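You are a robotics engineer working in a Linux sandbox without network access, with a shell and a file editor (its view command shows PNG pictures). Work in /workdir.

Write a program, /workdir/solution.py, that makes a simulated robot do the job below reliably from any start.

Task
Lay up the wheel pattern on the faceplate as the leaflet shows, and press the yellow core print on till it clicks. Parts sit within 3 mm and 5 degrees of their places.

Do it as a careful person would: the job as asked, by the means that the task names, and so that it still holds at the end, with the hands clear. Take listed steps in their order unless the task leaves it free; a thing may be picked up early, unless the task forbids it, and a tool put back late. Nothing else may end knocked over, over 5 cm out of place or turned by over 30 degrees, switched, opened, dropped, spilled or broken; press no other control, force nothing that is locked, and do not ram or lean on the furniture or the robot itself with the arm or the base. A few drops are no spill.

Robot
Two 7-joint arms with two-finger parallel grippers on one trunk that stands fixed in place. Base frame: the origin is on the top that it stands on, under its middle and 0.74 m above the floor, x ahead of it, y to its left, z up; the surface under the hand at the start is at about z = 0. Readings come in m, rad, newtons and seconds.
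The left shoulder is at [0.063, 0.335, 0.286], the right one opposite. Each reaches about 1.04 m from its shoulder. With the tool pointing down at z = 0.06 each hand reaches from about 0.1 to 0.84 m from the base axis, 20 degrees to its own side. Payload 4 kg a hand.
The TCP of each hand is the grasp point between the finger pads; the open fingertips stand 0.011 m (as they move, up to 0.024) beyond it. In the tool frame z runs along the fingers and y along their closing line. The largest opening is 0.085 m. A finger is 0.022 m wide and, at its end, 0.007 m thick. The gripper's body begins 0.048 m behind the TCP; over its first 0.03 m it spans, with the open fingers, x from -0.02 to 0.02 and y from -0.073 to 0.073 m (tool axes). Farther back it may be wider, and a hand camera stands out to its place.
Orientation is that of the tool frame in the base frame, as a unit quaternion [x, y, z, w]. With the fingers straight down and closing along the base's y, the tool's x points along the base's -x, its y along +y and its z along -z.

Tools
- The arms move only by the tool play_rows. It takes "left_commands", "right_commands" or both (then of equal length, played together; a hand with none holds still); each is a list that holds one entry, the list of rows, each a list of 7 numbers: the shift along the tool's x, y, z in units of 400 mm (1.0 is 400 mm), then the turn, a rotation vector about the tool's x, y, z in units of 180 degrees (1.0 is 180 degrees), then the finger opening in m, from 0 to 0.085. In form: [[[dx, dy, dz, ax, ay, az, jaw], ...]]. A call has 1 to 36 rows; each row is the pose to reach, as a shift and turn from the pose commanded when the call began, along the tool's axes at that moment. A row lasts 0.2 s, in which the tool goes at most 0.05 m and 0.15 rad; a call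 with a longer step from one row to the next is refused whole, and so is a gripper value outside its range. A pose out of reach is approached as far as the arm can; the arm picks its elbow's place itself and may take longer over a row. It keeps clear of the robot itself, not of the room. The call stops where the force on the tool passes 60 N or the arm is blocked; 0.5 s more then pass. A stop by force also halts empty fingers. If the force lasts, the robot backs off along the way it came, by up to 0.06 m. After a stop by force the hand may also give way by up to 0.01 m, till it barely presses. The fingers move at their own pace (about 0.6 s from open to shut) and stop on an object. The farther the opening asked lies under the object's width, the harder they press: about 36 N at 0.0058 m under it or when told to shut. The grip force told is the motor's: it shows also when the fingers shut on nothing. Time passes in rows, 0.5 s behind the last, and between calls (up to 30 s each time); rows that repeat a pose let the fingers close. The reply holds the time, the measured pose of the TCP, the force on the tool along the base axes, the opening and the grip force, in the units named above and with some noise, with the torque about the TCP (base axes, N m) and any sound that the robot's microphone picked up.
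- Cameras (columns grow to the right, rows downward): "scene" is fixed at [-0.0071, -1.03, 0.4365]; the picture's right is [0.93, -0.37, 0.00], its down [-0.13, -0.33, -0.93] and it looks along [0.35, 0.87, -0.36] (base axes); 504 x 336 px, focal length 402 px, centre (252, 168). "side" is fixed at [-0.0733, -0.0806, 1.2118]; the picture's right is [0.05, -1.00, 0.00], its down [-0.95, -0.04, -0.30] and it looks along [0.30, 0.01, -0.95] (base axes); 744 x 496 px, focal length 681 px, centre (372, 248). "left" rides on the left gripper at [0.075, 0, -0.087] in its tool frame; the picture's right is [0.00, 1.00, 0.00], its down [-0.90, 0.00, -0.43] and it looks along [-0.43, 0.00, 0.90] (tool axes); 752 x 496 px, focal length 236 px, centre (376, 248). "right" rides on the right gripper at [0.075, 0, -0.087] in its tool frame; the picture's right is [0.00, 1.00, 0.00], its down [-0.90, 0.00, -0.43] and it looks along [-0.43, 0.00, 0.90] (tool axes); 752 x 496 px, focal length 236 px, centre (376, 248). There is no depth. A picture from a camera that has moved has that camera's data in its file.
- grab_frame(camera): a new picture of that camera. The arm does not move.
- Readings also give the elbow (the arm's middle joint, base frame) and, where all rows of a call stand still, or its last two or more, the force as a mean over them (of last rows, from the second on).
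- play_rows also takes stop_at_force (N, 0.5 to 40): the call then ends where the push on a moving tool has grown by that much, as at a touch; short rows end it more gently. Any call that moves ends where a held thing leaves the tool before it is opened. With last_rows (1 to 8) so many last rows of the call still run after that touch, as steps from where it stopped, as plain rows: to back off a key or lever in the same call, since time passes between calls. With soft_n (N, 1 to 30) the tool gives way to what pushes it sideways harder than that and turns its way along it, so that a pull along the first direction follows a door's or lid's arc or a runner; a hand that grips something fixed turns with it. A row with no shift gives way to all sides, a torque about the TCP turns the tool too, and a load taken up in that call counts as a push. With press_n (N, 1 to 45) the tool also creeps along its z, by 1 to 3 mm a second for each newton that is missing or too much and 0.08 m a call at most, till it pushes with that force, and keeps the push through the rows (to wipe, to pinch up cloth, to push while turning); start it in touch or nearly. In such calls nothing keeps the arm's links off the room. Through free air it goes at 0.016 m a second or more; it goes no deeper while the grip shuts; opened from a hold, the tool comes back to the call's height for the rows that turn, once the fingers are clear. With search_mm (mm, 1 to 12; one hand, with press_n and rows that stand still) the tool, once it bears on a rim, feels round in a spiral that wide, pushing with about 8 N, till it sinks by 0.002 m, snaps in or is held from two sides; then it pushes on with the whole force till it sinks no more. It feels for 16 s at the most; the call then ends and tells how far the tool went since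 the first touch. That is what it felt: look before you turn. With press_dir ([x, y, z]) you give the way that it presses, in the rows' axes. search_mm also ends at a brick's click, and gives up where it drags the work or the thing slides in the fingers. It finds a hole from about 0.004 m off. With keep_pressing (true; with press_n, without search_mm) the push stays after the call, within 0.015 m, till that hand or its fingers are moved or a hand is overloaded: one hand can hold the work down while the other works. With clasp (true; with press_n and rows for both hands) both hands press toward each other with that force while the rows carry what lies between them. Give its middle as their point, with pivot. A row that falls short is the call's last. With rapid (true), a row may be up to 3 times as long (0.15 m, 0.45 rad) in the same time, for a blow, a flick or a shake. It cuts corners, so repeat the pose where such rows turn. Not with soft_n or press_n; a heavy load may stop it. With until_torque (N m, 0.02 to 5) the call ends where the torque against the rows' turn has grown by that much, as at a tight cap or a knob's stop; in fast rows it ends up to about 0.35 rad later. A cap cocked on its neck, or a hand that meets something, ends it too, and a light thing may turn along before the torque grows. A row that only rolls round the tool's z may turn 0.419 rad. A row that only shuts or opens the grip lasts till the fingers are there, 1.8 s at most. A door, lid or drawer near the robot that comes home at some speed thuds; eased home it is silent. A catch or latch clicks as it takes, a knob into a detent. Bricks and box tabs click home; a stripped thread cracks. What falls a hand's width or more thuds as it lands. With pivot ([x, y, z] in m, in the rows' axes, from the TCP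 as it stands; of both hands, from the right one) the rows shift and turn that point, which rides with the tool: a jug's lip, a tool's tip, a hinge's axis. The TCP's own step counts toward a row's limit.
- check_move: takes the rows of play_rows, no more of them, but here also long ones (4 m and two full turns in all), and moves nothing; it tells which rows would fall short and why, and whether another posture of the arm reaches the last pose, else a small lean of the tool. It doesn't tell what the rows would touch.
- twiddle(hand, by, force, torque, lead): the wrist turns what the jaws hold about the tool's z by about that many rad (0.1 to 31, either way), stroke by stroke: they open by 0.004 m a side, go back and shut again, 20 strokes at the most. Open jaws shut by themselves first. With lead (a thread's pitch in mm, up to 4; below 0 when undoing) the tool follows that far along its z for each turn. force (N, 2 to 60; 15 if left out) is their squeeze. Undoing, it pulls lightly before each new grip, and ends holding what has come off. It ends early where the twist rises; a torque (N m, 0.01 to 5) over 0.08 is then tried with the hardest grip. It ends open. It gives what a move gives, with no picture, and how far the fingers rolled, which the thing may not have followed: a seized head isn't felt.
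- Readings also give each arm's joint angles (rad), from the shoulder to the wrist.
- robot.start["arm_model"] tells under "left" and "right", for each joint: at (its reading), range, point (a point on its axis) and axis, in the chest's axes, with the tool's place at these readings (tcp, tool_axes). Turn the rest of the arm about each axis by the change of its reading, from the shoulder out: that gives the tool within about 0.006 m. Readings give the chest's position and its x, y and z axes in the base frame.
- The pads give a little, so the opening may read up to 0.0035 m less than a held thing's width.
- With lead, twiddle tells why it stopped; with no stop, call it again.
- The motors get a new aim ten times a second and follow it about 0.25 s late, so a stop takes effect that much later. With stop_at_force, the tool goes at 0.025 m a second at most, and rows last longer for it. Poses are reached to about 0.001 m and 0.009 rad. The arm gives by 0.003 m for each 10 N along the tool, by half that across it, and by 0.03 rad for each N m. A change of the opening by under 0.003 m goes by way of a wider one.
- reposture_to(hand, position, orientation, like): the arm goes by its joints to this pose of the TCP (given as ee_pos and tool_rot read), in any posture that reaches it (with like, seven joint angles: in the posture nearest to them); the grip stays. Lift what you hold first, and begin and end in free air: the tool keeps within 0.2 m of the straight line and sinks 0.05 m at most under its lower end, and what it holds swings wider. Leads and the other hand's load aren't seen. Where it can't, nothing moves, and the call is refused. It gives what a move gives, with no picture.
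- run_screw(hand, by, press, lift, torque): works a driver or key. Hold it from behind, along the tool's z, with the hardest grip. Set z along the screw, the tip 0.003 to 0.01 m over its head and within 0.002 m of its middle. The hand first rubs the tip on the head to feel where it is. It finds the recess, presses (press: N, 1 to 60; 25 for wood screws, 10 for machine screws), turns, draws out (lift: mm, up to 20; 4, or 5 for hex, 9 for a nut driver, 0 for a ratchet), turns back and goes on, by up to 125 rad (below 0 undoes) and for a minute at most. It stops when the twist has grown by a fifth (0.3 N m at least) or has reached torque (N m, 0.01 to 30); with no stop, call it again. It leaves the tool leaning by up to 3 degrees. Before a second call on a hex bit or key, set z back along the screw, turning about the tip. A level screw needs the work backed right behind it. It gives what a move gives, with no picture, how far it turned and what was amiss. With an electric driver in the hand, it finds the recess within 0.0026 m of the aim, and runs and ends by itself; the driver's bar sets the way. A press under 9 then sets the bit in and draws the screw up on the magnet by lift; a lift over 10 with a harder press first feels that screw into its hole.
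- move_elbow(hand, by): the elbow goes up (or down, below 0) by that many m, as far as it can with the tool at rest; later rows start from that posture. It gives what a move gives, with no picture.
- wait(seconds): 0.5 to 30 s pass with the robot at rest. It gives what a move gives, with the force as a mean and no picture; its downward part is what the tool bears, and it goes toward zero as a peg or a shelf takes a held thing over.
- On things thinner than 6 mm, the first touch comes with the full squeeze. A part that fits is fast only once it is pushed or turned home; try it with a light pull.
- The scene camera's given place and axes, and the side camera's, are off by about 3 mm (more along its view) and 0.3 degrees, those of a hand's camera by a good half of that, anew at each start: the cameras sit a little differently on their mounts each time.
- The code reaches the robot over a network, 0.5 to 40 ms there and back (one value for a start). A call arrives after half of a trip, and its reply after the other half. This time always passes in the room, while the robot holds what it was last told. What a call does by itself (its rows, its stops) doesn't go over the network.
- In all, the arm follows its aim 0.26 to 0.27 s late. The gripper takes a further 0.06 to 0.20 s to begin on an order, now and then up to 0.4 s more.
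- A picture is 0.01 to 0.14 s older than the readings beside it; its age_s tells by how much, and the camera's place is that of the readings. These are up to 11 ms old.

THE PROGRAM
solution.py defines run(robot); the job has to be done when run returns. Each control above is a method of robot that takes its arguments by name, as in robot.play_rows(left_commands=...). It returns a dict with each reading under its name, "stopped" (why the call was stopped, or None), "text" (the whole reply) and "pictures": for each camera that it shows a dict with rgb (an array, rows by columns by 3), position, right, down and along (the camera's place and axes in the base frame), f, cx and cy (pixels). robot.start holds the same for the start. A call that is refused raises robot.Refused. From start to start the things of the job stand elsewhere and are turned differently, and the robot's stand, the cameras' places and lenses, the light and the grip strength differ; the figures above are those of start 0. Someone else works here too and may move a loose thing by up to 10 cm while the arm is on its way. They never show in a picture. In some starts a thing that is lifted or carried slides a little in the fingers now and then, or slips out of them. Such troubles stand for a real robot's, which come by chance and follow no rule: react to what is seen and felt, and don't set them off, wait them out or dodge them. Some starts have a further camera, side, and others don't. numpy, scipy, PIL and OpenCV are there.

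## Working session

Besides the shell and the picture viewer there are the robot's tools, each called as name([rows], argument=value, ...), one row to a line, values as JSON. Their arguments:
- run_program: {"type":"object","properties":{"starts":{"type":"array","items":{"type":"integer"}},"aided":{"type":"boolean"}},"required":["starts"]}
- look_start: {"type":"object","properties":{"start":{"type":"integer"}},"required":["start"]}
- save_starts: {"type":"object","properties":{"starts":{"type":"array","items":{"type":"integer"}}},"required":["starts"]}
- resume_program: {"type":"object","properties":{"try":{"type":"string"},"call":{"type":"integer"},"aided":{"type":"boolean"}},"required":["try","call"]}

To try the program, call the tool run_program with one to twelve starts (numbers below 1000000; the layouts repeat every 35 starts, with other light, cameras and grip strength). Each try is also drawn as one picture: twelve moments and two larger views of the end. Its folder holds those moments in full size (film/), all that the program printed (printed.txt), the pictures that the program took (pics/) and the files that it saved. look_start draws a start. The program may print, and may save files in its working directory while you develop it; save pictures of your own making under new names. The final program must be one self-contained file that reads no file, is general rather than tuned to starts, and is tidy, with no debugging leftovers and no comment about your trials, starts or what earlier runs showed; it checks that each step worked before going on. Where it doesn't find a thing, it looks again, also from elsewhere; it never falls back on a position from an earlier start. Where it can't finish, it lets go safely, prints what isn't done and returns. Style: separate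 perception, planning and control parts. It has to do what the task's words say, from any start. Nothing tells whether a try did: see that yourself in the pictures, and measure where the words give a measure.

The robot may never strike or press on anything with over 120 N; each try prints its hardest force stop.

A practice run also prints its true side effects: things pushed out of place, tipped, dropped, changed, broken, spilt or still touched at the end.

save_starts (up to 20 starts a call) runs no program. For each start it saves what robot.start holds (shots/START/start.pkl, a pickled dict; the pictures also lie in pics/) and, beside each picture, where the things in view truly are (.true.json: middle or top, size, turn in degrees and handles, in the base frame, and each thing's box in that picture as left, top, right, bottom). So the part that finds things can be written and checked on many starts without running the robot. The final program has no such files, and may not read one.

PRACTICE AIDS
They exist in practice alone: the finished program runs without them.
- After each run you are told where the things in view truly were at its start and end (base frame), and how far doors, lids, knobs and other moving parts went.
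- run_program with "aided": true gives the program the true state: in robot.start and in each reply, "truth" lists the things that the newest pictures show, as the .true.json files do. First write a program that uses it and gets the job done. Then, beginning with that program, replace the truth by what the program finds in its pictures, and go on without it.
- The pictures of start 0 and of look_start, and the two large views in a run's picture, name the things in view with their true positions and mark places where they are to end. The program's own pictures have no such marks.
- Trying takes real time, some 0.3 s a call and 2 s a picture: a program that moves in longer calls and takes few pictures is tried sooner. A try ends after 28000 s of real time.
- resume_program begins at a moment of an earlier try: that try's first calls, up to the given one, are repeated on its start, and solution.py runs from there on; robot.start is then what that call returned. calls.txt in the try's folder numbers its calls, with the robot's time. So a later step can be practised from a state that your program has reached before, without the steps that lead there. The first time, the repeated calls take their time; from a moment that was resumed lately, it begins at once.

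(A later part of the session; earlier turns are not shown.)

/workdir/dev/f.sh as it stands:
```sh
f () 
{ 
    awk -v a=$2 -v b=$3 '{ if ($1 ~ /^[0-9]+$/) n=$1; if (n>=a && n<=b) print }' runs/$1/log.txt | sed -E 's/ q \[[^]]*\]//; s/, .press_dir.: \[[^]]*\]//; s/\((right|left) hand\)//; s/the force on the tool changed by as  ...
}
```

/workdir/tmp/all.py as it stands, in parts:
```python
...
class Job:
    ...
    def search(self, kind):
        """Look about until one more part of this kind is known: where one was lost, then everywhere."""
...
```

View /workdir/runs/018_start74/film.png

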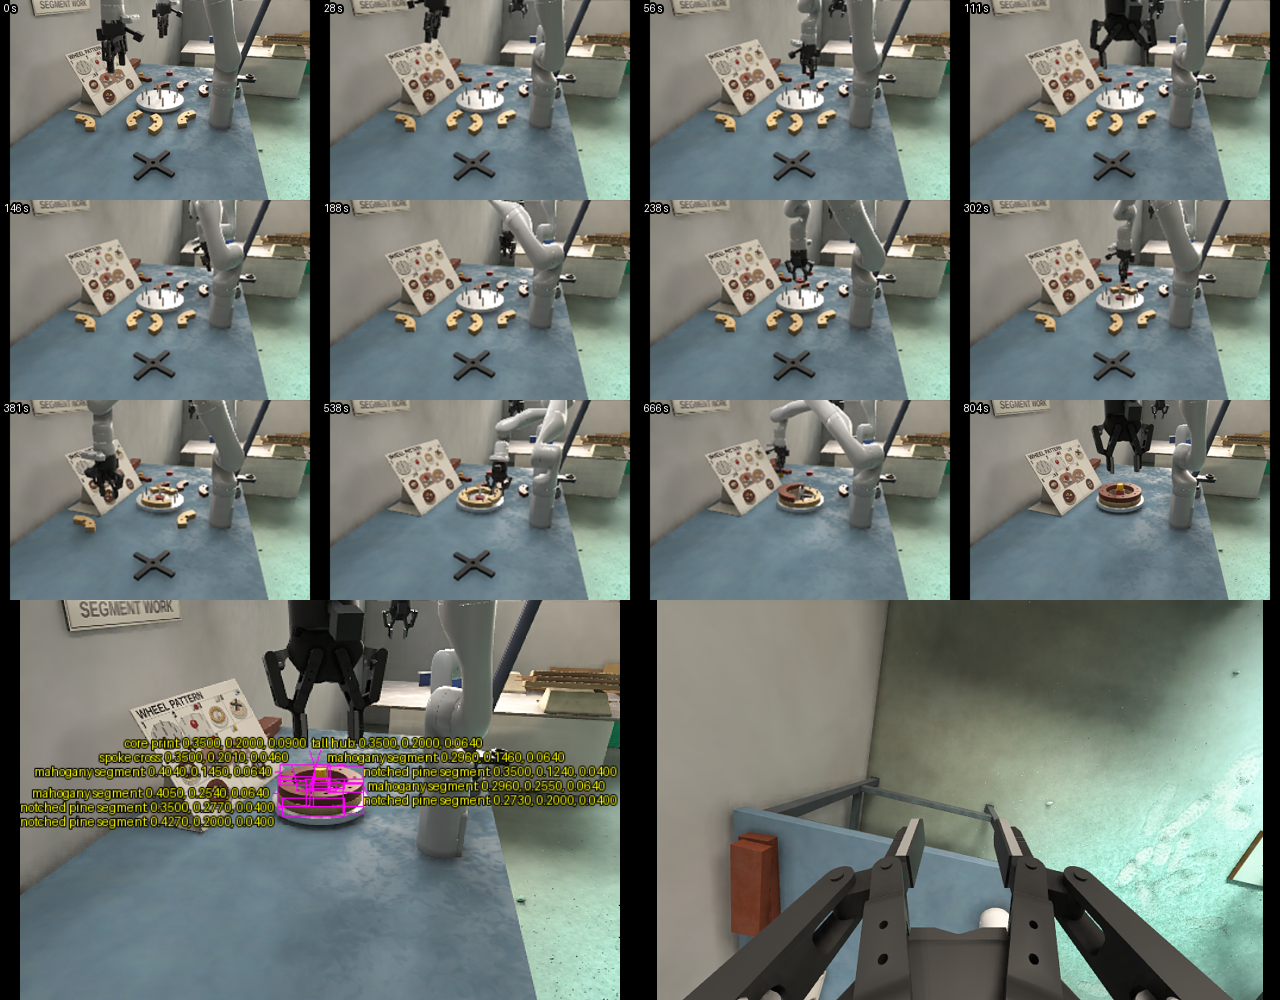

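```bash
cd /workdir; . dev/f.sh; f 018_start72 172 204 230; echo; f 018_start76 320 358 230
```

```text
  172 play l 20  t 336.8 [0.2533, 0.4314, 0.0743] w 0.0617 F [-0.1, -0.4, 0.0]  
  173 pic left
update_loose_parts [0.1s] maho 0.344,-0.199,-31; maho 0.223,-0.092,5; maho 0.541,-0.241,-98; tall 0.215,-0.210,0; core 0.474,-0.088,-0; maho 0.480,-0.385,-3; spok 0.251,0.430,31
  174 play l 2  t 338.1 [0.2535, 0.4301, 0.0698] w 0.0617 F [0.3, -0.7, 0.7]  
  175 play l 10 {'stop_at_force': 6} t 340.6 [0.2538, 0.4292, 0.0248] w 0.0617 F [-0.3, 0.8, 0.2]  
  176 play l 3  t 342.0 [0.2538, 0.4292, 0.0252] w 0.0473 F [-0.2, 0.9, 1.3]  
  177 play l 5  t 343.6 [0.2531, 0.4299, 0.0745] w 0.0473 F [0.0, -0.7, -0.3]  
pick_up [0.4s] True
  179 play l 26  t 349.5 [0.3517, -0.0022, 0.1396] w 0.0473 F [-1.1, 0.3, -1.3]  
  180 pic left
find_held_part [0.1s] [-0.2  0.2  0.4 -1.2 -0.3 -0.4]
  182 play l 4  t 351.2 [0.3515, -0.0022, 0.1199] w 0.0473 F [0.4, -0.2, 0.0]  
  183 play l 12 {'stop_at_force': 3} t 354.2 [0.3522, -0.0028, 0.1076] w 0.0473 F [0.8, -0.3, -0.2]  
  184 play l 26 {'press_n': 5, 'soft_n': 1.5} t 359.9 [0.3521, -0.0033, 0.0716] w 0.0473 F [-0.2, -0.5, 4.2]  
  185 play l 6 {'press_n': 5, 'soft_n': 1.5} t 361.7 [0.3522, -0.0033, 0.0715] w 0.0473 F [-0.7, -0.3, 3.8]  
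  186 play l 23 {'press_n': 5} t 366.9 [0.352, -0.0029, 0.0699] w 0.0473 F [-0.2, 0.9, 5.2]  
  187 play l 5 {'press_n': 5, 'soft_n': 1.5} t 368.4 [0.352, -0.0029, 0.0699] w 0.0473 F [-0.7, 0.5, 4.7]  
thread [0.1s] (False, 'height', 4.3, 'off', ([ 0.7, -0.3,  4.3,  1. ,  0.1, -0.4]))
  188 play l 4  t 369.8 [0.3521, -0.0032, 0.0706] w 0.0473 F [0.0, -0.5, 0.5]  
  189 play l 16  t 373.6 [0.3514, -0.0036, 0.1403] w 0.0473 F [0.4, 0.0, -0.8]  
  191 play l 4  t 375.0 [0.3515, -0.0024, 0.1406] w 0.0473 F [-0.6, 0.1, -0.6]  
  192 pic left
find_held_part [0.1s] [-0.4 -0.   0.1  0.4 -1.7 -0.2]
  194 play l 4  t 376.6 [0.3511, -0.002, 0.1196] w 0.0473 F [0.4, -0.7, -0.6]  
  195 play l 12 {'stop_at_force': 3} t 379.6 [0.3514, -0.0015, 0.1068] w 0.0473 F [0.2, 0.5, 0.1]  
  196 play l 25 {'press_n': 5, 'soft_n': 1.5} t 385.2 [0.3517, -0.002, 0.0659] w 0.0473 F [0.9, 0.3, 3.8]  
thread [0.1s] (True, 'height', 0.1, 'off', ([ 0.6,  0.2,  0.1, -0.9,  0.7, -0.1]))
  197 play l 4  t 386.6 [0.3516, -0.002, 0.0659] w 0.0473 F [0.1, 1.3, 3.3]  
  198 play l 4  t 387.9 [0.3516, -0.0015, 0.0659] w 0.0473 F [-1.1, -1.7, 0.0]  
  199 play l 3  t 389.3 [0.3518, -0.001, 0.0657] w 0.0616 F [-0.3, 0.4, 0.2]  
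  200 play l 6  t 391.1 [0.3516, -0.0018, 0.1314] w 0.0616 F [-0.3, -0.1, -0.2]  
  201 pic left
confirm_seat [0.2s] (True, 'spoke cross', 'support', 0.83, ([ 0.9, -0.3,  1.3,  0.7, -0.3, -1. ]))
seat [1.3s] True
  203 play l 34  t 403.8 [0.2756, 0.7031, 0.3539] w 0.0616 F [0.4, 0.0, -0.5]  
choose [4.9s] ('mahogany segment', [('right', 0.2, ([ 0.352, -0.204,  0.027]), ([35., -0.,  0.])), ('right', 0.3, ([ 0.411, -0.061,  0.079]), ([8., 0., 0.]))], 0.0)

  320 play r 10 {'stop_at_force': 6} t 586.0 [0.3766, -0.1456, 0.0283] w 0.0487 F [-0.3, 0.0, -0.1]  
  321 play r 3  t 588.1 [0.3766, -0.1456, 0.0282] w 0.0307 F [-0.6, -0.1, 0.4]  
  322 play r 5  t 589.7 [0.3759, -0.146, 0.0792] w 0.0307 F [0.1, -0.1, -0.3]  
pick_up [0.3s] True
  324 play r 28  t 596.0 [0.2509, 0.2998, 0.145] w 0.0307 F [0.1, 0.1, -0.2]  
  325 pic right
find_held_part [0.0s] [-1.3  0.1 -1.6  0.   0.5 -0. ]
  327 play r 4  t 597.5 [0.2507, 0.3009, 0.1242] w 0.0307 F [-1.1, -0.3, 0.4]  
  328 play r 12 {'stop_at_force': 3} t 600.5 [0.2511, 0.3013, 0.1107] w 0.0307 F [-0.2, -0.7, 0.1]  
  329 play r 6 {'press_n': 5, 'soft_n': 1.5} t 602.3 [0.2509, 0.3013, 0.1057] w 0.0307 F [-0.4, -3.6, 7.0]  
  330 play r 6 {'press_n': 12} t 604.0 [0.2515, 0.3017, 0.1023] w 0.0307 F [-0.6, -2.2, 9.0]  
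  331 play r 6 {'press_n': 18} t 605.8 [0.2519, 0.3024, 0.0991] w 0.0306 F [-0.2, -5.0, 19.2]  
thread [0.1s] (True, 'height', -5.6, 'off', ([ 0.9,  1.3, -5.6,  0.4, -0.5, -0.2]))
  332 play r 4  t 607.1 [0.2519, 0.3022, 0.0992] w 0.0306 F [0.6, 1.5, 10.4]  
  333 play r 4  t 608.5 [0.2519, 0.3022, 0.0992] w 0.0306 F [0.2, 0.7, 7.7]  
  334 play r 4  t 609.9 [0.2518, 0.3016, 0.0991] w 0.0306 F [0.5, 0.6, 5.0]  
  335 play r 4  t 611.2 [0.2517, 0.3017, 0.0991] w 0.0306 F [-0.3, -0.7, 5.1]  
  336 play r 4  t 612.6 [0.2516, 0.3016, 0.0992] w 0.0306 F [0.6, 0.8, 3.9]  
  337 play r 4  t 613.9 [0.2516, 0.3013, 0.0992] w 0.0306 F [1.4, 2.3, 1.9]  
  338 play r 4  t 615.3 [0.2517, 0.3015, 0.0992] w 0.0306 F [0.6, 0.4, 2.7]  
  339 play r 4  t 616.6 [0.2517, 0.3015, 0.0992] w 0.0306 F [0.4, -0.2, 1.2]  
  340 play r 3  t 618.2 [0.2518, 0.3015, 0.0992] w 0.0475 F [0.1, 0.4, -0.8]  
  341 play r 3  t 619.3 [0.2519, 0.302, 0.1294] w 0.0475 F [-0.7, 0.7, 0.6]  
  342 pic right
confirm_seat [0.1s] (True, 'core print', 'support', 0.86, ([-0.4, -0.2,  1.9,  0.3,  0. ,  0. ]))
  343 play r 3  t 620.7 [0.2519, 0.3018, 0.1482] w 0.0475 F [-0.4, 0.4, -0.5]  
  344 play r 3  t 622.3 [0.2517, 0.3019, 0.148] w 0.0027 F [1.3, 1.0, -0.8]  
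  345 play r 4  t 623.6 [0.2488, 0.2998, 0.1389] w 0.0027 F [0.2, 0.3, -0.2]  
  346 play r 7 {'stop_at_force': 4} t 625.8 [0.2504, 0.3002, 0.1292] w 0.0 F [-0.1, -0.2, 0.4] stopped in row 7 : FORCE
  347 play r 6 {'press_n': 30} t 627.5 [0.2498, 0.3011, 0.128] w 0.0 F [-2.7, -9.8, 29.3]  {'heard': 'snap'}
  348 play r 4  t 628.9 [0.2501, 0.3003, 0.1281] w 0.0 F [-1.8, -5.9, 21.4]  
  349 play r 4  t 630.2 [0.2501, 0.3001, 0.1282] w 0.0 F [-0.8, -0.5, 13.7]  
  350 play r 4  t 631.6 [0.2501, 0.3001, 0.1282] w 0.0 F [1.4, 0.5, 11.5]  
  351 play r 4  t 633.0 [0.2501, 0.3001, 0.1282] w 0.0 F [0.3, 0.9, 9.8]  
  352 play r 4  t 634.3 [0.2502, 0.3001, 0.1282] w 0.0 F [1.3, 1.1, 8.1]  
  353 play r 4  t 635.7 [0.2503, 0.3, 0.1283] w 0.0 F [0.1, 2.8, 6.7]  
  354 play r 3  t 636.6 [0.2499, 0.2973, 0.1297] w 0.0022 F [0.4, -0.7, 0.6] stopped in row 3 : the held thing left the tool; the commanded pose is now the measured one 
  355 play r 3  t 638.4 [0.2497, 0.2968, 0.1285] w 0.0851 F [0.2, -0.7, 0.0]  
tamp [0.1s] ('clicked', True)
  356 pic right
confirm_seat [0.1s] (True, 'core print', 'support', 0.87, ([-0.2,  0. ,  0.7,  0.1,  0. , -0. ]))
seat [1.0s] True
  358 play r 36  t 646.5 [0.5226, -0.4302, 0.2683] w 0.0851 F [-1.4, 0.3, -0.3]  
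```

```bash
cd /workdir; cat > dev/lint.py <<'EOF'
import ast,glob,re,collections
src='\n\n'.join(open(f).read() for f in sorted(glob.glob('/workdir/dev/src/*.py')))
for i,l in enumerate(src.splitlines(),1):
    if len(l)>120: print('long',i,len(l),l[:60])
    if l.rstrip()!=l: print('trailing',i)
t=ast.parse(src)
loads=collections.Counter()
for n in ast.walk(t):
    if isinstance(n,ast.Name) and isinstance(n.ctx,ast.Load): loads[n.id]+=1
    if isinstance(n,ast.Attribute) and isinstance(n.ctx,ast.Load): loads[n.attr]+=1
defs=[]
for n in ast.walk(t):
    if isinstance(n,(ast.FunctionDef,ast.ClassDef)): defs.append(n.name)
    if isinstance(n,(ast.Import,ast.ImportFrom)): defs+=[a.asname or a.name for a in n.names]
    if isinstance(n,ast.Name) and isinstance(n.ctx,ast.Store): defs.append(n.id)
    if isinstance(n,ast.Attribute) and isinstance(n.ctx,ast.Store): defs.append(n.attr)
print('unused',sorted({d for d in defs if not loads[d]}))
for f in ast.walk(t):
    if isinstance(f,ast.FunctionDef):
        used={n.id for n in ast.walk(f) if isinstance(n,ast.Name) and isinstance(n.ctx,ast.Load)}
        names={a.arg for a in f.args.args}|{n.id for n in ast.walk(f) if isinstance(n,ast.Name) and isinstance(n.ctx,ast.Store)}
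        u=names-used-{'_','self'}
        if u: print('in',f.name,u)
        if f.end_lineno-f.lineno>38: print('big',f.name,f.end_lineno-f.lineno)
print([l.strip() for l in src.splitlines() if re.search(r'#.*(start|trial|run|tri)',l)])
EOF
python dev/lint.py; ls shots | tr '\n' ' '; ls shots/3 shots/3/pics 2>/dev/null | head -20
```

```text
long 1675 121         for group in filter(None, [*([part] for part in part
unused ['_', '__init__']
[]
0 1 10 11 12 13 14 15 16 17 18 19 2 20 21 22 23 24 3 4 5 6 7 8 9 shots/3:
pics
start.pkl

shots/3/pics:
000_left.json
000_left.png
000_left.true.json
000_right.json
000_right.png
000_right.true.json
000_scene.json
000_scene.png
000_scene.true.json
000_side.json
000_side.png
000_side.true.json
```

run_program(starts=[80,81,82,83,84,85,86,87,88,89,90,91], aided=true)

```text
start 80: the program ran to its end; ended at 602 s after 342 calls; force stops 0; side effects: none; picture: runs/019_start80/film.png
truly, at the start (base frame, m): notched pine segment middle [0.197, -0.06, 0.012], turned 133.0 degrees; mahogany segment middle [0.131, -0.52, 0.012], turned -180.0 degrees; notched pine segment middle [0.315, 0.028, 0.012], turned 3.0 degrees; mahogany segment middle [0.331, -0.428, 0.012], turned -2.0 degrees; notched pine segment middle [0.421, 0.056, 0.012], turned 15.0 degrees; mahogany segment middle [0.407, -0.428, 0.012], turned 1.0 degrees; notched pine segment middle [0.578, 0.065, 0.012], turned -92.0 degrees; mahogany segment middle [0.483, -0.428, 0.012], turned -1.0 degrees; spoke cross middle [0.472, 0.34, 0.006], turned -35.0 degrees; low hub middle [0.151, -0.3, 0.006], turned -161.0 degrees; tall hub middle [0.265, -0.63, 0.012], turned 39.0 degrees; core print middle [0.573, -0.478, 0.014], turned -103.0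 degrees; leaflet middle [0.637, -0.204, 0.133], turned -88.0 degrees
truly, at the end (base frame, m): notched pine segment middle [0.35, -0.123, 0.04], turned 90.0 degrees; mahogany segment middle [0.296, -0.255, 0.064], turned -135.0 degrees; notched pine segment middle [0.427, -0.2, 0.04], turned 0.0 degrees; mahogany segment middle [0.295, -0.146, 0.064], turned 135.0 degrees; notched pine segment middle [0.35, -0.277, 0.04], turned -90.0 degrees; mahogany segment middle [0.405, -0.146, 0.064], turned 45.0 degrees; notched pine segment middle [0.273, -0.2, 0.04], turned 180.0 degrees; mahogany segment middle [0.405, -0.254, 0.064], turned -45.0 degrees; spoke cross middle [0.351, -0.2, 0.046], turned -90.0 degrees; low hub middle [0.351, -0.2, 0.034], turned -123.0 degrees; tall hub middle [0.351, -0.2, 0.064], turned 39.0 degrees; core print middle [0.35, -0.2, 0.09], turned -65.0 degrees; flange clip middle [0.35, 0.98, 0.022], turned -90.0 degrees

start 81: the program ran to its end; ended at 596 s after 345 calls; force stops 0; side effects: none; picture: runs/019_start81/film.png
truly, at the start (base frame, m): notched pine segment middle [0.305, 0.451, 0.012], turned 89.0 degrees; mahogany segment middle [0.105, -0.156, 0.012], turned -170.0 degrees; notched pine segment middle [0.24, 0.144, 0.012], turned 158.0 degrees; mahogany segment middle [0.249, -0.188, 0.012], turned -13.0 degrees; notched pine segment middle [0.356, 0.227, 0.012], turned 3.0 degrees; mahogany segment middle [0.485, -0.207, 0.012], turned 8.0 degrees; notched pine segment middle [0.464, 0.149, 0.012], turned -9.0 degrees; mahogany segment middle [0.398, -0.445, 0.012], turned -15.0 degrees; spoke cross middle [0.517, 0.349, 0.006], turned -118.0 degrees; low hub middle [0.514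, -0.457, 0.006], turned 69.0 degrees; tall hub middle [0.364, -0.228, 0.012], turned 166.0 degrees; core print middle [0.275, -0.336, 0.014], turned -140.0 degrees; leaflet middle [0.638, -0.006, 0.133], turned -90.0 degrees
truly, at the end (base frame, m): notched pine segment middle [0.351, -0.076, 0.04], turned -90.0 degrees; mahogany segment middle [0.296, -0.054, 0.064], turned -135.0 degrees; notched pine segment middle [0.273, 0.0, 0.04], turned 180.0 degrees; mahogany segment middle [0.295, 0.054, 0.064], turned 135.0 degrees; notched pine segment middle [0.35, 0.077, 0.04], turned 90.0 degrees; mahogany segment middle [0.404, 0.054, 0.064], turned 45.0 degrees; notched pine segment middle [0.427, 0.0, 0.04], turned 0.0 degrees; mahogany segment middle [0.404, -0.055, 0.064], turned -45.0 degrees; spoke cross middle [0.351, 0.0, 0.046], turned 180.0 degrees; low hub middle [0.35, -0.001, 0.034], turned 69.0 degrees; tall hub middle [0.35, -0.001, 0.064], turned 165.0 degrees; core print middle [0.35, 0.0, 0.09], turned -125.0 degrees

start 82: the program ran to its end; ended at 676 s after 386 calls; force stops 0; side effects: none; picture: runs/019_start82/film.png
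truly, at the start (base frame, m): notched pine segment middle [0.119, 0.18, 0.012], turned 139.0 degrees; mahogany segment middle [0.091, -0.167, 0.012], turned 29.0 degrees; notched pine segment middle [0.255, 0.388, 0.012], turned 1.0 degrees; mahogany segment middle [0.237, -0.041, 0.012], turned -6.0 degrees; notched pine segment middle [0.334, 0.413, 0.012], turned -3.0 degrees; mahogany segment middle [0.419, 0.014, 0.012], turned 15.0 degrees; notched pine segment middle [0.426, 0.361, 0.012], turned -2.0 degrees; mahogany segment middle [0.5, -0.188, 0.012], turned 112.0 degrees; spoke cross middle [0.337, 0.657, 0.006], turned -153.0 degrees; low hub middle [0.32, -0.118, 0.006], turned -172.0 degrees; tall hub middle [0.219, -0.254, 0.012], turned 76.0 degrees; core print middle [0.303, -0.275, 0.014], turned -88.0 degrees; leaflet middle [0.605, 0.135, 0.133], turned -89.0 degrees
truly, at the end (base frame, m): notched pine segment middle [0.3, 0.226, 0.04], turned 90.0 degrees; mahogany segment middle [0.246, 0.204, 0.064], turned 135.0 degrees; notched pine segment middle [0.223, 0.15, 0.04], turned 180.0 degrees; mahogany segment middle [0.355, 0.204, 0.064], turned 45.0 degrees; notched pine segment middle [0.3, 0.073, 0.04], turned -90.0 degrees; mahogany segment middle [0.354, 0.095, 0.064], turned -45.0 degrees; notched pine segment middle [0.377, 0.15, 0.04], turned 0.0 degrees; mahogany segment middle [0.246, 0.095, 0.064], turned -135.0 degrees; spoke cross middle [0.301, 0.15, 0.046], turned 180.0 degrees; low hub middle [0.301, 0.149, 0.034], turned -172.0 degrees; tall hub middle [0.3, 0.15, 0.064], turned 75.0 degrees; core print middle [0.3, 0.15, 0.09], turned -87.0 degrees

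start 83: the program ran to its end; ended at 647 s after 349 calls; force stops 0; side effects: none; picture: runs/019_start83/film.png
truly, at the start (base frame, m): notched pine segment middle [0.151, 0.583, 0.012], turned 20.0 degrees; mahogany segment middle [0.267, -0.069, 0.012], turned 171.0 degrees; notched pine segment middle [0.228, 0.354, 0.012], turned -154.0 degrees; mahogany segment middle [0.253, -0.288, 0.012], turned -88.0 degrees; notched pine segment middle [0.339, 0.472, 0.012], turned 9.0 degrees; mahogany segment middle [0.412, -0.082, 0.012], turned 86.0 degrees; notched pine segment middle [0.472, 0.342, 0.012], turned 11.0 degrees; mahogany segment middle [0.51, 0.059, 0.012], turned 9.0 degrees; spoke cross middle [0.499, 0.573, 0.006], turned 172.0 degrees; low hub middle [0.428, -0.27, 0.006], turned -133.0 degrees; tall hub middle [0.595, -0.103, 0.012], turned 155.0 degrees; core print middle [0.609, -0.215, 0.014], turned -61.0 degrees; leaflet middle [0.663, 0.195, 0.133], turned -91.0 degrees
truly, at the end (base frame, m): notched pine segment middle [0.35, 0.276, 0.04], turned 90.0 degrees; mahogany segment middle [0.296, 0.146, 0.064], turned -135.0 degrees; notched pine segment middle [0.273, 0.2, 0.04], turned -180.0 degrees; mahogany segment middle [0.296, 0.254, 0.064], turned 135.0 degrees; notched pine segment middle [0.35, 0.124, 0.04], turned -91.0 degrees; mahogany segment middle [0.404, 0.254, 0.064], turned 45.0 degrees; notched pine segment middle [0.427, 0.2, 0.04], turned 0.0 degrees; mahogany segment middle [0.404, 0.146, 0.064], turned -46.0 degrees; spoke cross middle [0.35, 0.2, 0.046], turned -180.0 degrees; low hub middle [0.35, 0.2, 0.034], turned -134.0 degrees; tall hub middle [0.35, 0.199, 0.064], turned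 154.0 degrees; core print middle [0.35, 0.2, 0.09], turned -64.0 degrees

start 84: the program ran to its end; ended at 658 s after 393 calls; force stops 0; side effects: none; picture: runs/019_start84/film.png
truly, at the start (base frame, m): notched pine segment middle [0.11, -0.106, 0.012], turned 157.0 degrees; mahogany segment middle [0.208, -0.434, 0.012], turned -82.0 degrees; notched pine segment middle [0.329, -0.06, 0.012], turned 2.0 degrees; mahogany segment middle [0.332, -0.5, 0.012], turned 2.0 degrees; notched pine segment middle [0.407, -0.072, 0.012], turned 1.0 degrees; mahogany segment middle [0.407, -0.528, 0.012], turned 1.0 degrees; notched pine segment middle [0.491, -0.084, 0.012], turned -2.0 degrees; mahogany segment middle [0.505, -0.491, 0.012], turned 20.0 degrees; spoke cross middle [0.208, 0.145, 0.006], turned 136.0 degrees; low hub middle [0.449, -0.784, 0.006], turned -144.0 degrees; tall hub middle [0.584, -0.762, 0.012], turned -165.0 degrees; core print middle [0.217, -0.665, 0.014], turned 78.0 degrees; leaflet middle [0.638, -0.175, 0.133], turned -88.0 degrees
truly, at the end (base frame, m): notched pine segment middle [0.273, -0.3, 0.04], turned 180.0 degrees; mahogany segment middle [0.296, -0.355, 0.064], turned -135.0 degrees; notched pine segment middle [0.427, -0.3, 0.04], turned 0.0 degrees; mahogany segment middle [0.296, -0.245, 0.064], turned 135.0 degrees; notched pine segment middle [0.35, -0.377, 0.04], turned -90.0 degrees; mahogany segment middle [0.404, -0.355, 0.064], turned -45.0 degrees; notched pine segment middle [0.35, -0.223, 0.04], turned 90.0 degrees; mahogany segment middle [0.405, -0.246, 0.064], turned 45.0 degrees; spoke cross middle [0.35, -0.3, 0.046], turned 90.0 degrees; low hub middle [0.35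, -0.3, 0.034], turned -152.0 degrees; tall hub middle [0.35, -0.301, 0.064], turned -157.0 degrees; core print middle [0.35, -0.3, 0.09], turned 78.0 degrees; flange clip middle [0.35, 0.88, 0.022], turned -90.0 degrees

start 85: the program ran to its end; ended at 598 s after 348 calls; force stops 0; side effects: none; picture: runs/019_start85/film.png
truly, at the start (base frame, m): notched pine segment middle [0.121, 0.158, 0.012], turned 40.0 degrees; mahogany segment middle [0.158, -0.032, 0.012], turned 157.0 degrees; notched pine segment middle [0.25, 0.369, 0.012], turned 54.0 degrees; mahogany segment middle [0.206, -0.314, 0.012], turned -154.0 degrees; notched pine segment middle [0.377, 0.344, 0.012], turned 3.0 degrees; mahogany segment middle [0.368, -0.237, 0.012], turned -92.0 degrees; notched pine segment middle [0.477, 0.306, 0.012], turned 0.0 degrees; mahogany segment middle [0.588, -0.189, 0.012], turned -74.0 degrees; spoke cross middle [0.351, 0.623, 0.006], turned -121.0 degrees; low hub middle [0.401, -0.358, 0.006], turned -5.0 degrees; tall hub middle [0.297, -0.05, 0.012], turned -175.0 degrees; core print middle [0.474, 0.04, 0.014], turned -160.0 degrees; leaflet middle [0.639, 0.091, 0.133], turned -91.0 degrees; mahogany plank middle [0.7, -0.412, 0.039], turned -92.0 degrees; mahogany plank middle [0.7, -0.42, 0.013], turned -87.0 degrees
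truly, at the end (base frame, m): notched pine segment middle [0.35, 0.023, 0.04], turned -90.0 degrees; mahogany segment middle [0.405, 0.154, 0.064], turned 45.0 degrees; notched pine segment middle [0.273, 0.1, 0.04], turned 180.0 degrees; mahogany segment middle [0.295, 0.154, 0.064], turned 135.0 degrees; notched pine segment middle [0.427, 0.1, 0.04], turned 0.0 degrees; mahogany segment middle [0.405, 0.046, 0.064], turned -45.0 degrees; notched pine segment middle [0.35, 0.177, 0.04], turned 90.0 degrees; mahogany segment middle [0.296, 0.045, 0.064], turned -135.0 degrees; spoke cross middle [0.35, 0.099, 0.046], turned 180.0 degrees; low hub middle [0.35, 0.1, 0.034], turned -6.0 degrees; tall hub middle [0.35, 0.1, 0.064], turned -174.0 degrees; core print middle [0.35, 0.1, 0.09], turned -160.0 degrees

start 86: the program ran to its end; ended at 670 s after 391 calls; force stops 0; side effects: none; picture: runs/019_start86/film.png
truly, at the start (base frame, m): notched pine segment middle [0.183, 0.196, 0.012], turned -23.0 degrees; mahogany segment middle [0.206, -0.158, 0.012], turned -48.0 degrees; notched pine segment middle [0.3, 0.342, 0.012], turned -10.0 degrees; mahogany segment middle [0.331, -0.168, 0.012], turned 2.0 degrees; notched pine segment middle [0.387, 0.356, 0.012], turned -3.0 degrees; mahogany segment middle [0.434, -0.13, 0.012], turned 6.0 degrees; notched pine segment middle [0.474, 0.289, 0.012], turned 6.0 degrees; mahogany segment middle [0.547, -0.292, 0.012], turned 170.0 degrees; spoke cross middle [0.371, 0.578, 0.006], turned -129.0 degrees; low hub middle [0.51, -0.172, 0.006], turned 81.0 degrees; tall hub middle [0.45, -0.275, 0.012], turned 32.0 degrees; core print middle [0.349, -0.4, 0.014], turned -33.0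 degrees; leaflet middle [0.662, 0.081, 0.133], turned -90.0 degrees
truly, at the end (base frame, m): notched pine segment middle [0.35, 0.023, 0.04], turned -90.0 degrees; mahogany segment middle [0.404, 0.045, 0.064], turned -45.0 degrees; notched pine segment middle [0.273, 0.1, 0.04], turned -180.0 degrees; mahogany segment middle [0.404, 0.154, 0.064], turned 45.0 degrees; notched pine segment middle [0.427, 0.1, 0.04], turned 0.0 degrees; mahogany segment middle [0.296, 0.155, 0.064], turned 135.0 degrees; notched pine segment middle [0.35, 0.177, 0.04], turned 90.0 degrees; mahogany segment middle [0.296, 0.045, 0.064], turned -135.0 degrees; spoke cross middle [0.35, 0.1, 0.046], turned 180.0 degrees; low hub middle [0.35, 0.099, 0.034], turned 87.0 degrees; tall hub middle [0.349, 0.099, 0.064], turned 33.0 degrees; core print middle [0.35, 0.1, 0.09], turned -31.0 degrees

start 87: the program ran to its end; ended at 637 s after 366 calls; force stops 0; side effects: none; picture: runs/019_start87/film.png
truly, at the start (base frame, m): notched pine segment middle [0.154, 0.146, 0.012], turned 2.0 degrees; mahogany segment middle [0.178, -0.295, 0.012], turned 3.0 degrees; notched pine segment middle [0.265, 0.163, 0.012], turned 10.0 degrees; mahogany segment middle [0.294, -0.259, 0.012], turned 0.0 degrees; notched pine segment middle [0.402, 0.218, 0.012], turned 3.0 degrees; mahogany segment middle [0.401, -0.235, 0.012], turned 16.0 degrees; notched pine segment middle [0.483, 0.228, 0.012], turned -1.0 degrees; mahogany segment middle [0.545, -0.299, 0.012], turned -25.0 degrees; spoke cross middle [0.284, 0.417, 0.006], turned -167.0 degrees; low hub middle [0.469, -0.074, 0.006], turned 79.0 degrees; tall hub middle [0.126, -0.14, 0.012], turned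 -146.0 degrees; core print middle [0.399, -0.372, 0.014], turned 40.0 degrees; leaflet middle [0.645, 0.028, 0.133], turned -85.0 degrees
truly, at the end (base frame, m): notched pine segment middle [0.349, -0.077, 0.04], turned -90.0 degrees; mahogany segment middle [0.295, -0.054, 0.064], turned -135.0 degrees; notched pine segment middle [0.426, -0.001, 0.04], turned 0.0 degrees; mahogany segment middle [0.404, 0.054, 0.064], turned 45.0 degrees; notched pine segment middle [0.351, 0.076, 0.04], turned 90.0 degrees; mahogany segment middle [0.296, 0.054, 0.064], turned 135.0 degrees; notched pine segment middle [0.273, 0.0, 0.04], turned -180.0 degrees; mahogany segment middle [0.404, -0.055, 0.064], turned -45.0 degrees; spoke cross middle [0.35, 0.0, 0.046], turned 180.0 degrees; low hub middle [0.351, -0.001, 0.034], turned 78.0 degrees; tall hub middle [0.351, 0.0, 0.064], turned -147.0 degrees; core print middle [0.35, 0.0, 0.09], turned 40.0 degrees

start 88: the program ran to its end; ended at 617 s after 356 calls; force stops 0; side effects: none; picture: runs/019_start88/film.png
truly, at the start (base frame, m): notched pine segment middle [0.209, 0.544, 0.012], turned 15.0 degrees; mahogany segment middle [0.188, 0.075, 0.012], turned 91.0 degrees; notched pine segment middle [0.183, 0.253, 0.012], turned 178.0 degrees; mahogany segment middle [0.31, -0.065, 0.012], turned -6.0 degrees; notched pine segment middle [0.385, 0.404, 0.012], turned -16.0 degrees; mahogany segment middle [0.391, 0.002, 0.012], turned -1.0 degrees; notched pine segment middle [0.483, 0.428, 0.012], turned -1.0 degrees; mahogany segment middle [0.506, -0.056, 0.012], turned 0.0 degrees; spoke cross middle [0.398, 0.674, 0.006], turned 134.0 degrees; low hub middle [0.097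, -0.184, 0.006], turned -56.0 degrees; tall hub middle [0.513, -0.184, 0.012], turned -20.0 degrees; core print middle [0.413, -0.164, 0.014], turned -51.0 degrees; leaflet middle [0.629, 0.263, 0.133], turned -89.0 degrees
truly, at the end (base frame, m): notched pine segment middle [0.427, 0.2, 0.04], turned 0.0 degrees; mahogany segment middle [0.296, 0.145, 0.064], turned -135.0 degrees; notched pine segment middle [0.273, 0.2, 0.04], turned 180.0 degrees; mahogany segment middle [0.404, 0.145, 0.064], turned -45.0 degrees; notched pine segment middle [0.35, 0.123, 0.04], turned -90.0 degrees; mahogany segment middle [0.404, 0.254, 0.064], turned 44.0 degrees; notched pine segment middle [0.35, 0.277, 0.04], turned 90.0 degrees; mahogany segment middle [0.296, 0.254, 0.064], turned 135.0 degrees; spoke cross middle [0.35, 0.2, 0.046], turned 90.0 degrees; low hub middle [0.35, 0.2, 0.034], turned -58.0 degrees; tall hub middle [0.35, 0.199, 0.064], turned -22.0 degrees; core print middle [0.35, 0.2, 0.09], turned -52.0 degrees

start 89: the program ran to its end; ended at 603 s after 336 calls; force stops 0; side effects: none; picture: runs/019_start89/film.png
truly, at the start (base frame, m): notched pine segment middle [0.137, 0.097, 0.012], turned -104.0 degrees; mahogany segment middle [0.12, -0.129, 0.012], turned -176.0 degrees; notched pine segment middle [0.26, 0.287, 0.012], turned 105.0 degrees; mahogany segment middle [0.34, -0.252, 0.012], turned 9.0 degrees; notched pine segment middle [0.405, 0.23, 0.012], turned 0.0 degrees; mahogany segment middle [0.338, -0.388, 0.012], turned -98.0 degrees; notched pine segment middle [0.64, 0.293, 0.012], turned -63.0 degrees; mahogany segment middle [0.449, -0.256, 0.012], turned -176.0 degrees; spoke cross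 middle [0.335, 0.505, 0.006], turned -129.0 degrees; low hub middle [0.222, -0.157, 0.006], turned -88.0 degrees; tall hub middle [0.577, -0.406, 0.012], turned 53.0 degrees; core print middle [0.581, -0.279, 0.014], turned 141.0 degrees; leaflet middle [0.605, -0.026, 0.133], turned -91.0 degrees
truly, at the end (base frame, m): notched pine segment middle [0.35, -0.077, 0.04], turned -90.0 degrees; mahogany segment middle [0.295, 0.054, 0.064], turned 135.0 degrees; notched pine segment middle [0.35, 0.077, 0.04], turned 90.0 degrees; mahogany segment middle [0.404, 0.054, 0.064], turned 45.0 degrees; notched pine segment middle [0.427, -0.001, 0.04], turned 0.0 degrees; mahogany segment middle [0.404, -0.055, 0.064], turned -45.0 degrees; notched pine segment middle [0.273, 0.0, 0.04], turned -180.0 degrees; mahogany segment middle [0.296, -0.055, 0.064], turned -135.0 degrees; spoke cross middle [0.35, -0.001, 0.046], turned 180.0 degrees; low hub middle [0.35, 0.0, 0.034], turned -90.0 degrees; tall hub middle [0.35, -0.001, 0.064], turned 51.0 degrees; core print middle [0.35, 0.0, 0.09], turned -160.0 degrees

start 90: the program ran to its end; ended at 607 s after 350 calls; force stops 0; side effects: none; picture: runs/019_start90/film.png
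truly, at the start (base frame, m): notched pine segment middle [0.188, 0.199, 0.012], turned -100.0 degrees; mahogany segment middle [0.259, -0.168, 0.012], turned 93.0 degrees; notched pine segment middle [0.328, 0.322, 0.012], turned 1.0 degrees; mahogany segment middle [0.209, -0.019, 0.012], turned 20.0 degrees; notched pine segment middle [0.403, 0.336, 0.012], turned 1.0 degrees; mahogany segment middle [0.388, -0.118, 0.012], turned 9.0 degrees; notched pine segment middle [0.495, 0.314, 0.012], turned -5.0 degrees; mahogany segment middle [0.491, -0.104, 0.012], turned 4.0 degrees; spoke cross middle [0.309, 0.592, 0.006], turned 145.0 degrees; low hub middle [0.294, -0.244, 0.006], turned -115.0 degrees; tall hub middle [0.425, -0.303, 0.012], turned 101.0 degrees; core print middle [0.704, -0.146, 0.014], turned 151.0 degrees; leaflet middle [0.651, 0.144, 0.133], turned -88.0 degrees
truly, at the end (base frame, m): notched pine segment middle [0.273, 0.1, 0.04], turned -180.0 degrees; mahogany segment middle [0.296, 0.154, 0.064], turned 135.0 degrees; notched pine segment middle [0.35, 0.177, 0.04], turned 90.0 degrees; mahogany segment middle [0.404, 0.045, 0.064], turned -45.0 degrees; notched pine segment middle [0.427, 0.1, 0.04], turned 0.0 degrees; mahogany segment middle [0.405, 0.154, 0.064], turned 45.0 degrees; notched pine segment middle [0.35, 0.023, 0.04], turned -90.0 degrees; mahogany segment middle [0.296, 0.046, 0.064], turned -135.0 degrees; spoke cross middle [0.351, 0.1, 0.046], turned 90.0 degrees; low hub middle [0.351, 0.1, 0.034], turned -115.0 degrees; tall hub middle [0.349, 0.1, 0.064], turned 101.0 degrees; core print middle [0.35, 0.1, 0.09], turned 151.0 degrees

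start 91: the program ran to its end; ended at 639 s after 379 calls; force stops 0; side effects: none; picture: runs/019_start91/film.png
truly, at the start (base frame, m): notched pine segment middle [0.205, 0.364, 0.012], turned -156.0 degrees; mahogany segment middle [0.102, -0.026, 0.012], turned 173.0 degrees; notched pine segment middle [0.159, 0.123, 0.012], turned 70.0 degrees; mahogany segment middle [0.371, -0.121, 0.012], turned -35.0 degrees; notched pine segment middle [0.327, 0.313, 0.012], turned 13.0 degrees; mahogany segment middle [0.378, -0.325, 0.012], turned 100.0 degrees; notched pine segment middle [0.434, 0.304, 0.012], turned 10.0 degrees; mahogany segment middle [0.56, -0.226, 0.012], turned 104.0 degrees; spoke cross middle [0.433, 0.566, 0.006], turned 17.0 degrees; low hub middle [0.479, -0.457, 0.006], turned 7.0 degrees; tall hub middle [0.245, -0.236, 0.012], turned 144.0 degrees; core print middle [0.477, -0.073, 0.014], turned 14.0 degrees; leaflet middle [0.646, 0.068, 0.133], turned -94.0 degrees
truly, at the end (base frame, m): notched pine segment middle [0.274, 0.049, 0.04], turned 180.0 degrees; mahogany segment middle [0.404, 0.104, 0.064], turned 45.0 degrees; notched pine segment middle [0.35, -0.027, 0.04], turned -90.0 degrees; mahogany segment middle [0.404, -0.005, 0.064], turned -45.0 degrees; notched pine segment middle [0.427, 0.05, 0.04], turned 0.0 degrees; mahogany segment middle [0.296, 0.104, 0.064], turned 135.0 degrees; notched pine segment middle [0.35, 0.127, 0.04], turned 90.0 degrees; mahogany segment middle [0.296, -0.005, 0.064], turned -135.0 degrees; spoke cross middle [0.351, 0.049, 0.046], turned 0.0 degrees; low hub middle [0.35, 0.049, 0.034], turned 16.0 degrees; tall hub middle [0.35, 0.05, 0.064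], turned 135.0 degrees; core print middle [0.35, 0.05, 0.09], turned 15.0 degrees
```

```bash
cd /workdir; python dev/events.py 019
```

```text
== 019_start80 calls 342 t 602.4 searches 1 
   46 low hub pick_up [0.5s] False
   63 low hub find_held_part [0.1s] [ 0.9 -0.2 -1.2  0.  -3.8  0. ]
   67 low hub thread [0.0s] (True, 'height', 0.5, 'off', ([-0.5,  3.7,  0.5, -1. ,  0.6,  0.4]))
   119 pine seg thread [0.1s] (False, 'height', 3.7, 'off', ([ 0.3, -0.3,  3.7, -0.1,  0.1, -0.1]))
   125 pine seg find_held_part [0.0s] [ 0.3  0.   3.5 -0.1 -0.1 -0.3]
== 019_start81 calls 345 t 596.0 searches 1 
   42 low hub pick_up [0.7s] False
   195 mahogany pick_up [0.4s] False
== 019_start82 calls 386 t 676.5 searches 0 
   69 pine seg pick_up [0.7s] False
   204 mahogany 204 play l 5  t 387.9 [0.4291, 0.0153, 0.0765] w 0.0256 F [-0.2, 0.0, 0.4] stopped in row 1 : the held thing left the tool; the commanded pose is now the measured one
   216 mahogany find_stray_part [5.6s] (([0.426, 0.017]), 3, ('maho 0.425,0.012,23', 'support', 0.99))
   216 mahogany search [7.3s] ('mahogany segment', 'maho 0.500,-0.188,112; maho 0.238,-0.041,-6; maho 0.092,-0.167,29; maho 0.425,0.012,23')
   276 mahogany 276 play r 32  t 501.1 [0.4041, -0.0262, 0.0997] w 0.0255 F [0.1, 2.4, 2.0] stopped in row 16 : the held thing left the tool; the commanded pose is now the measured one
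   289 mahogany find_stray_part [5.7s] (([ 0.448, -0.063]), 3, ('maho 0.436,-0.066,151', 'support', 0.99))
   289 mahogany search [6.9s] ('mahogany segment', 'maho 0.092,-0.167,29; maho 0.436,-0.066,152')
   330 mahogany find_held_part [0.0s] [ 0.3 -0.7 -0.3  0.   4.1  0.3]
== 019_start83 calls 349 t 647.0 searches 2 
   106 pine seg thread [0.1s] (False, 'height', 5.9, 'off', ([ 0.8, -0.7,  5.9,  0.3, -0. ,  0.3]))
   113 pine seg find_held_part [0.2s] [-0.   0.   6.3  0.1 -0.1  0.3]
   184 spoke cr pick_up [0.3s] False
== 019_start84 calls 393 t 658.1 searches 1 
   44 low hub pick_up [0.4s] False
   56 low hub find_stray_part [2.7s] (([ 0.378, -0.82 ]), 3, ('low  0.371,-0.826,-42', 'support', 1.0))
   56 low hub search [4.0s] ('low hub', 'low  0.370,-0.826,0')
   97 pine seg thread [0.1s] (False, 'height', 4.0, 'off', ([ 0. ,  0. ,  4. , -0.2,  0.5, -0.5]))
   103 pine seg find_held_part [0.0s] [ 0.5 -0.1  4.6 -0.1 -0.1 -1.8]
   218 mahogany 218 play r 5  t 389.4 [0.4184, -0.5309, 0.088] w 0.0255 F [1.0, 0.0, 0.5] stopped in row 3 : the held thing left the tool; the commanded pose is now the measured one
   230 mahogany find_stray_part [5.5s] (([ 0.407, -0.524]), 3, ('maho 0.402,-0.530,-2', 'support', 0.98))
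   230 mahogany search [7.5s] ('mahogany segment', 'maho 0.333,-0.501,1; maho 0.505,-0.491,20; maho 0.402,-0.530,-2; maho 0.209,-0.434,-82')
   332 tall hub 332 play r 5  t 564.2 [0.5847, -0.7622, 0.0788] w 0.0332 F [-0.2, 0.9, -0.6] stopped in row 5 : the held thing left the tool; the commanded pose is now the measured one
   345 tall hub find_stray_part [2.2s] (([ 0.589, -0.756]), 3, ('tall 0.584,-0.762,-94', 'support', 0.97))
   345 tall hub search [3.1s] ('tall hub', 'tall 0.584,-0.762,-0')
== 019_start85 calls 348 t 598.2 searches 1 
   149 pine seg find_held_part [0.1s] [-1.3 -0.1  1.7 -1.3 -3.4 -0.1]
   279 mahogany find_stray_part [5.5s] (([ 0.164, -0.04 ]), 3, ('maho 0.158,-0.033,157', 'support', 1.0))
   279 mahogany search [7.6s] ('mahogany segment', 'maho 0.158,-0.033,157')
   314 tall hub find_held_part [0.0s] [ 0.8  0.2  5.2 -0.3  0.7  0. ]
== 019_start86 calls 391 t 670.5 searches 0 
   42 low hub pick_up [1.8s] False
   171 spoke cr pick_up [0.3s] False
   183 spoke cr find_stray_part [7.5s] (([0.376, 0.586]), 3, ('spok 0.371,0.578,141', 'support', 0.93))
   183 spoke cr search [8.5s] ('spoke cross', 'spok 0.371,0.578,51')
   189 spoke cr pick_up [0.3s] False
   201 spoke cr find_stray_part [7.4s] (([0.376, 0.586]), 3, ('spok 0.371,0.578,-129', 'support', 0.96))
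   201 spoke cr search [8.3s] ('spoke cross', 'spok 0.371,0.578,50')
   214 spoke cr find_held_part [0.0s] [-0.6  0.3  4.5 -0.7 -0.1 -0.3]
   228 mahogany pick_up [0.4s] False
   240 mahogany find_stray_part [5.1s] (([ 0.342, -0.176]), 3, ('maho 0.435,-0.129,6', 'support', 1.0))
   240 mahogany search [7.0s] ('mahogany segment', 'maho 0.206,-0.158,-48; maho 0.435,-0.129,6; maho 0.331,-0.167,2; maho 0.547,-0.291,170')
== 019_start87 calls 366 t 637.2 searches 0 
   46 low hub pick_up [0.5s] False
   52 low hub search [3.0s] ('low hub', 'low  0.469,-0.074,-0')
   180 spoke cr pick_up [0.3s] False
   192 spoke cr find_stray_part [6.6s] (([0.308, 0.369]), 3, ('spok 0.302,0.362,108', 'support', 0.99))
   192 spoke cr search [7.6s] ('spoke cross', 'spok 0.302,0.362,18')
== 019_start88 calls 356 t 617.4 searches 1 
   45 low hub pick_up [1.0s] False
   178 spoke cr find_held_part [0.1s] [-0.4  0.3  5.5 -0.4  0.3 -0.2]
   193 mahogany pick_up [0.8s] False
   323 core pri find_held_part [2.7s] [-0.8  0.1  0.1  0.2  9.5 -0.2]
   323 core pri seat [2.9s] False
   328 core pri set_down [0.4s] done
== 019_start89 calls 336 t 603.2 searches 2 
== 019_start90 calls 350 t 607.3 searches 3 
   145 pine seg 145 play r 5  t 271.8 [0.1869, 0.1883, 0.0789] w 0.026 F [-0.1, 0.7, -0.5] stopped in row 1 : the held thing left the tool; the commanded pose is now the measured one
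   157 pine seg find_stray_part [5.3s] (([0.196, 0.206]), 3, ('pine 0.187,0.199,-108', 'support', 0.99))
   157 pine seg search [6.4s] ('pine segment', 'pine 0.187,0.199,-108')
   341 core pri 341 play r 6 {'press_n': 12} t 588.6 [0.3472, 0.0968, 0.1065] w 0.0302 F [-5.2, -5.8, 11.5]  {'heard': 'snap'}
== 019_start91 calls 379 t 639.4 searches 0 
   98 pine seg find_held_part [0.2s] [-0.4 -0.3  7.  -0.2  0.7 -0.2]
   194 mahogany 194 play r 5  t 363.8 [0.3787, -0.1276, 0.0767] w 0.0258 F [0.0, 0.0, -0.1] stopped in row 5 : the held thing left the tool; the commanded pose is now the measured one
   207 mahogany find_stray_part [5.4s] (([ 0.37 , -0.114]), 3, ('maho 0.370,-0.122,-32', 'support', 0.98))
   207 mahogany search [7.4s] ('mahogany segment', 'maho 0.378,-0.327,101; maho 0.103,-0.027,173; maho 0.561,-0.227,104; maho 0.370,-0.122,-32')
   318 tall hub 318 play l 19  t 554.0 [0.3309, -0.0726, 0.1385] w 0.0335 F [0.6, -0.1, 1.4] stopped in row 13 : the held thing left the tool; the commanded pose is now the measured one
   331 tall hub find_stray_part [2.7s] (([ 0.308, -0.136]), 3, ('tall 0.303,-0.140,-95', 'support', 0.97))
   331 tall hub search [3.8s] ('tall hub', 'tall 0.303,-0.140,-0')
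```

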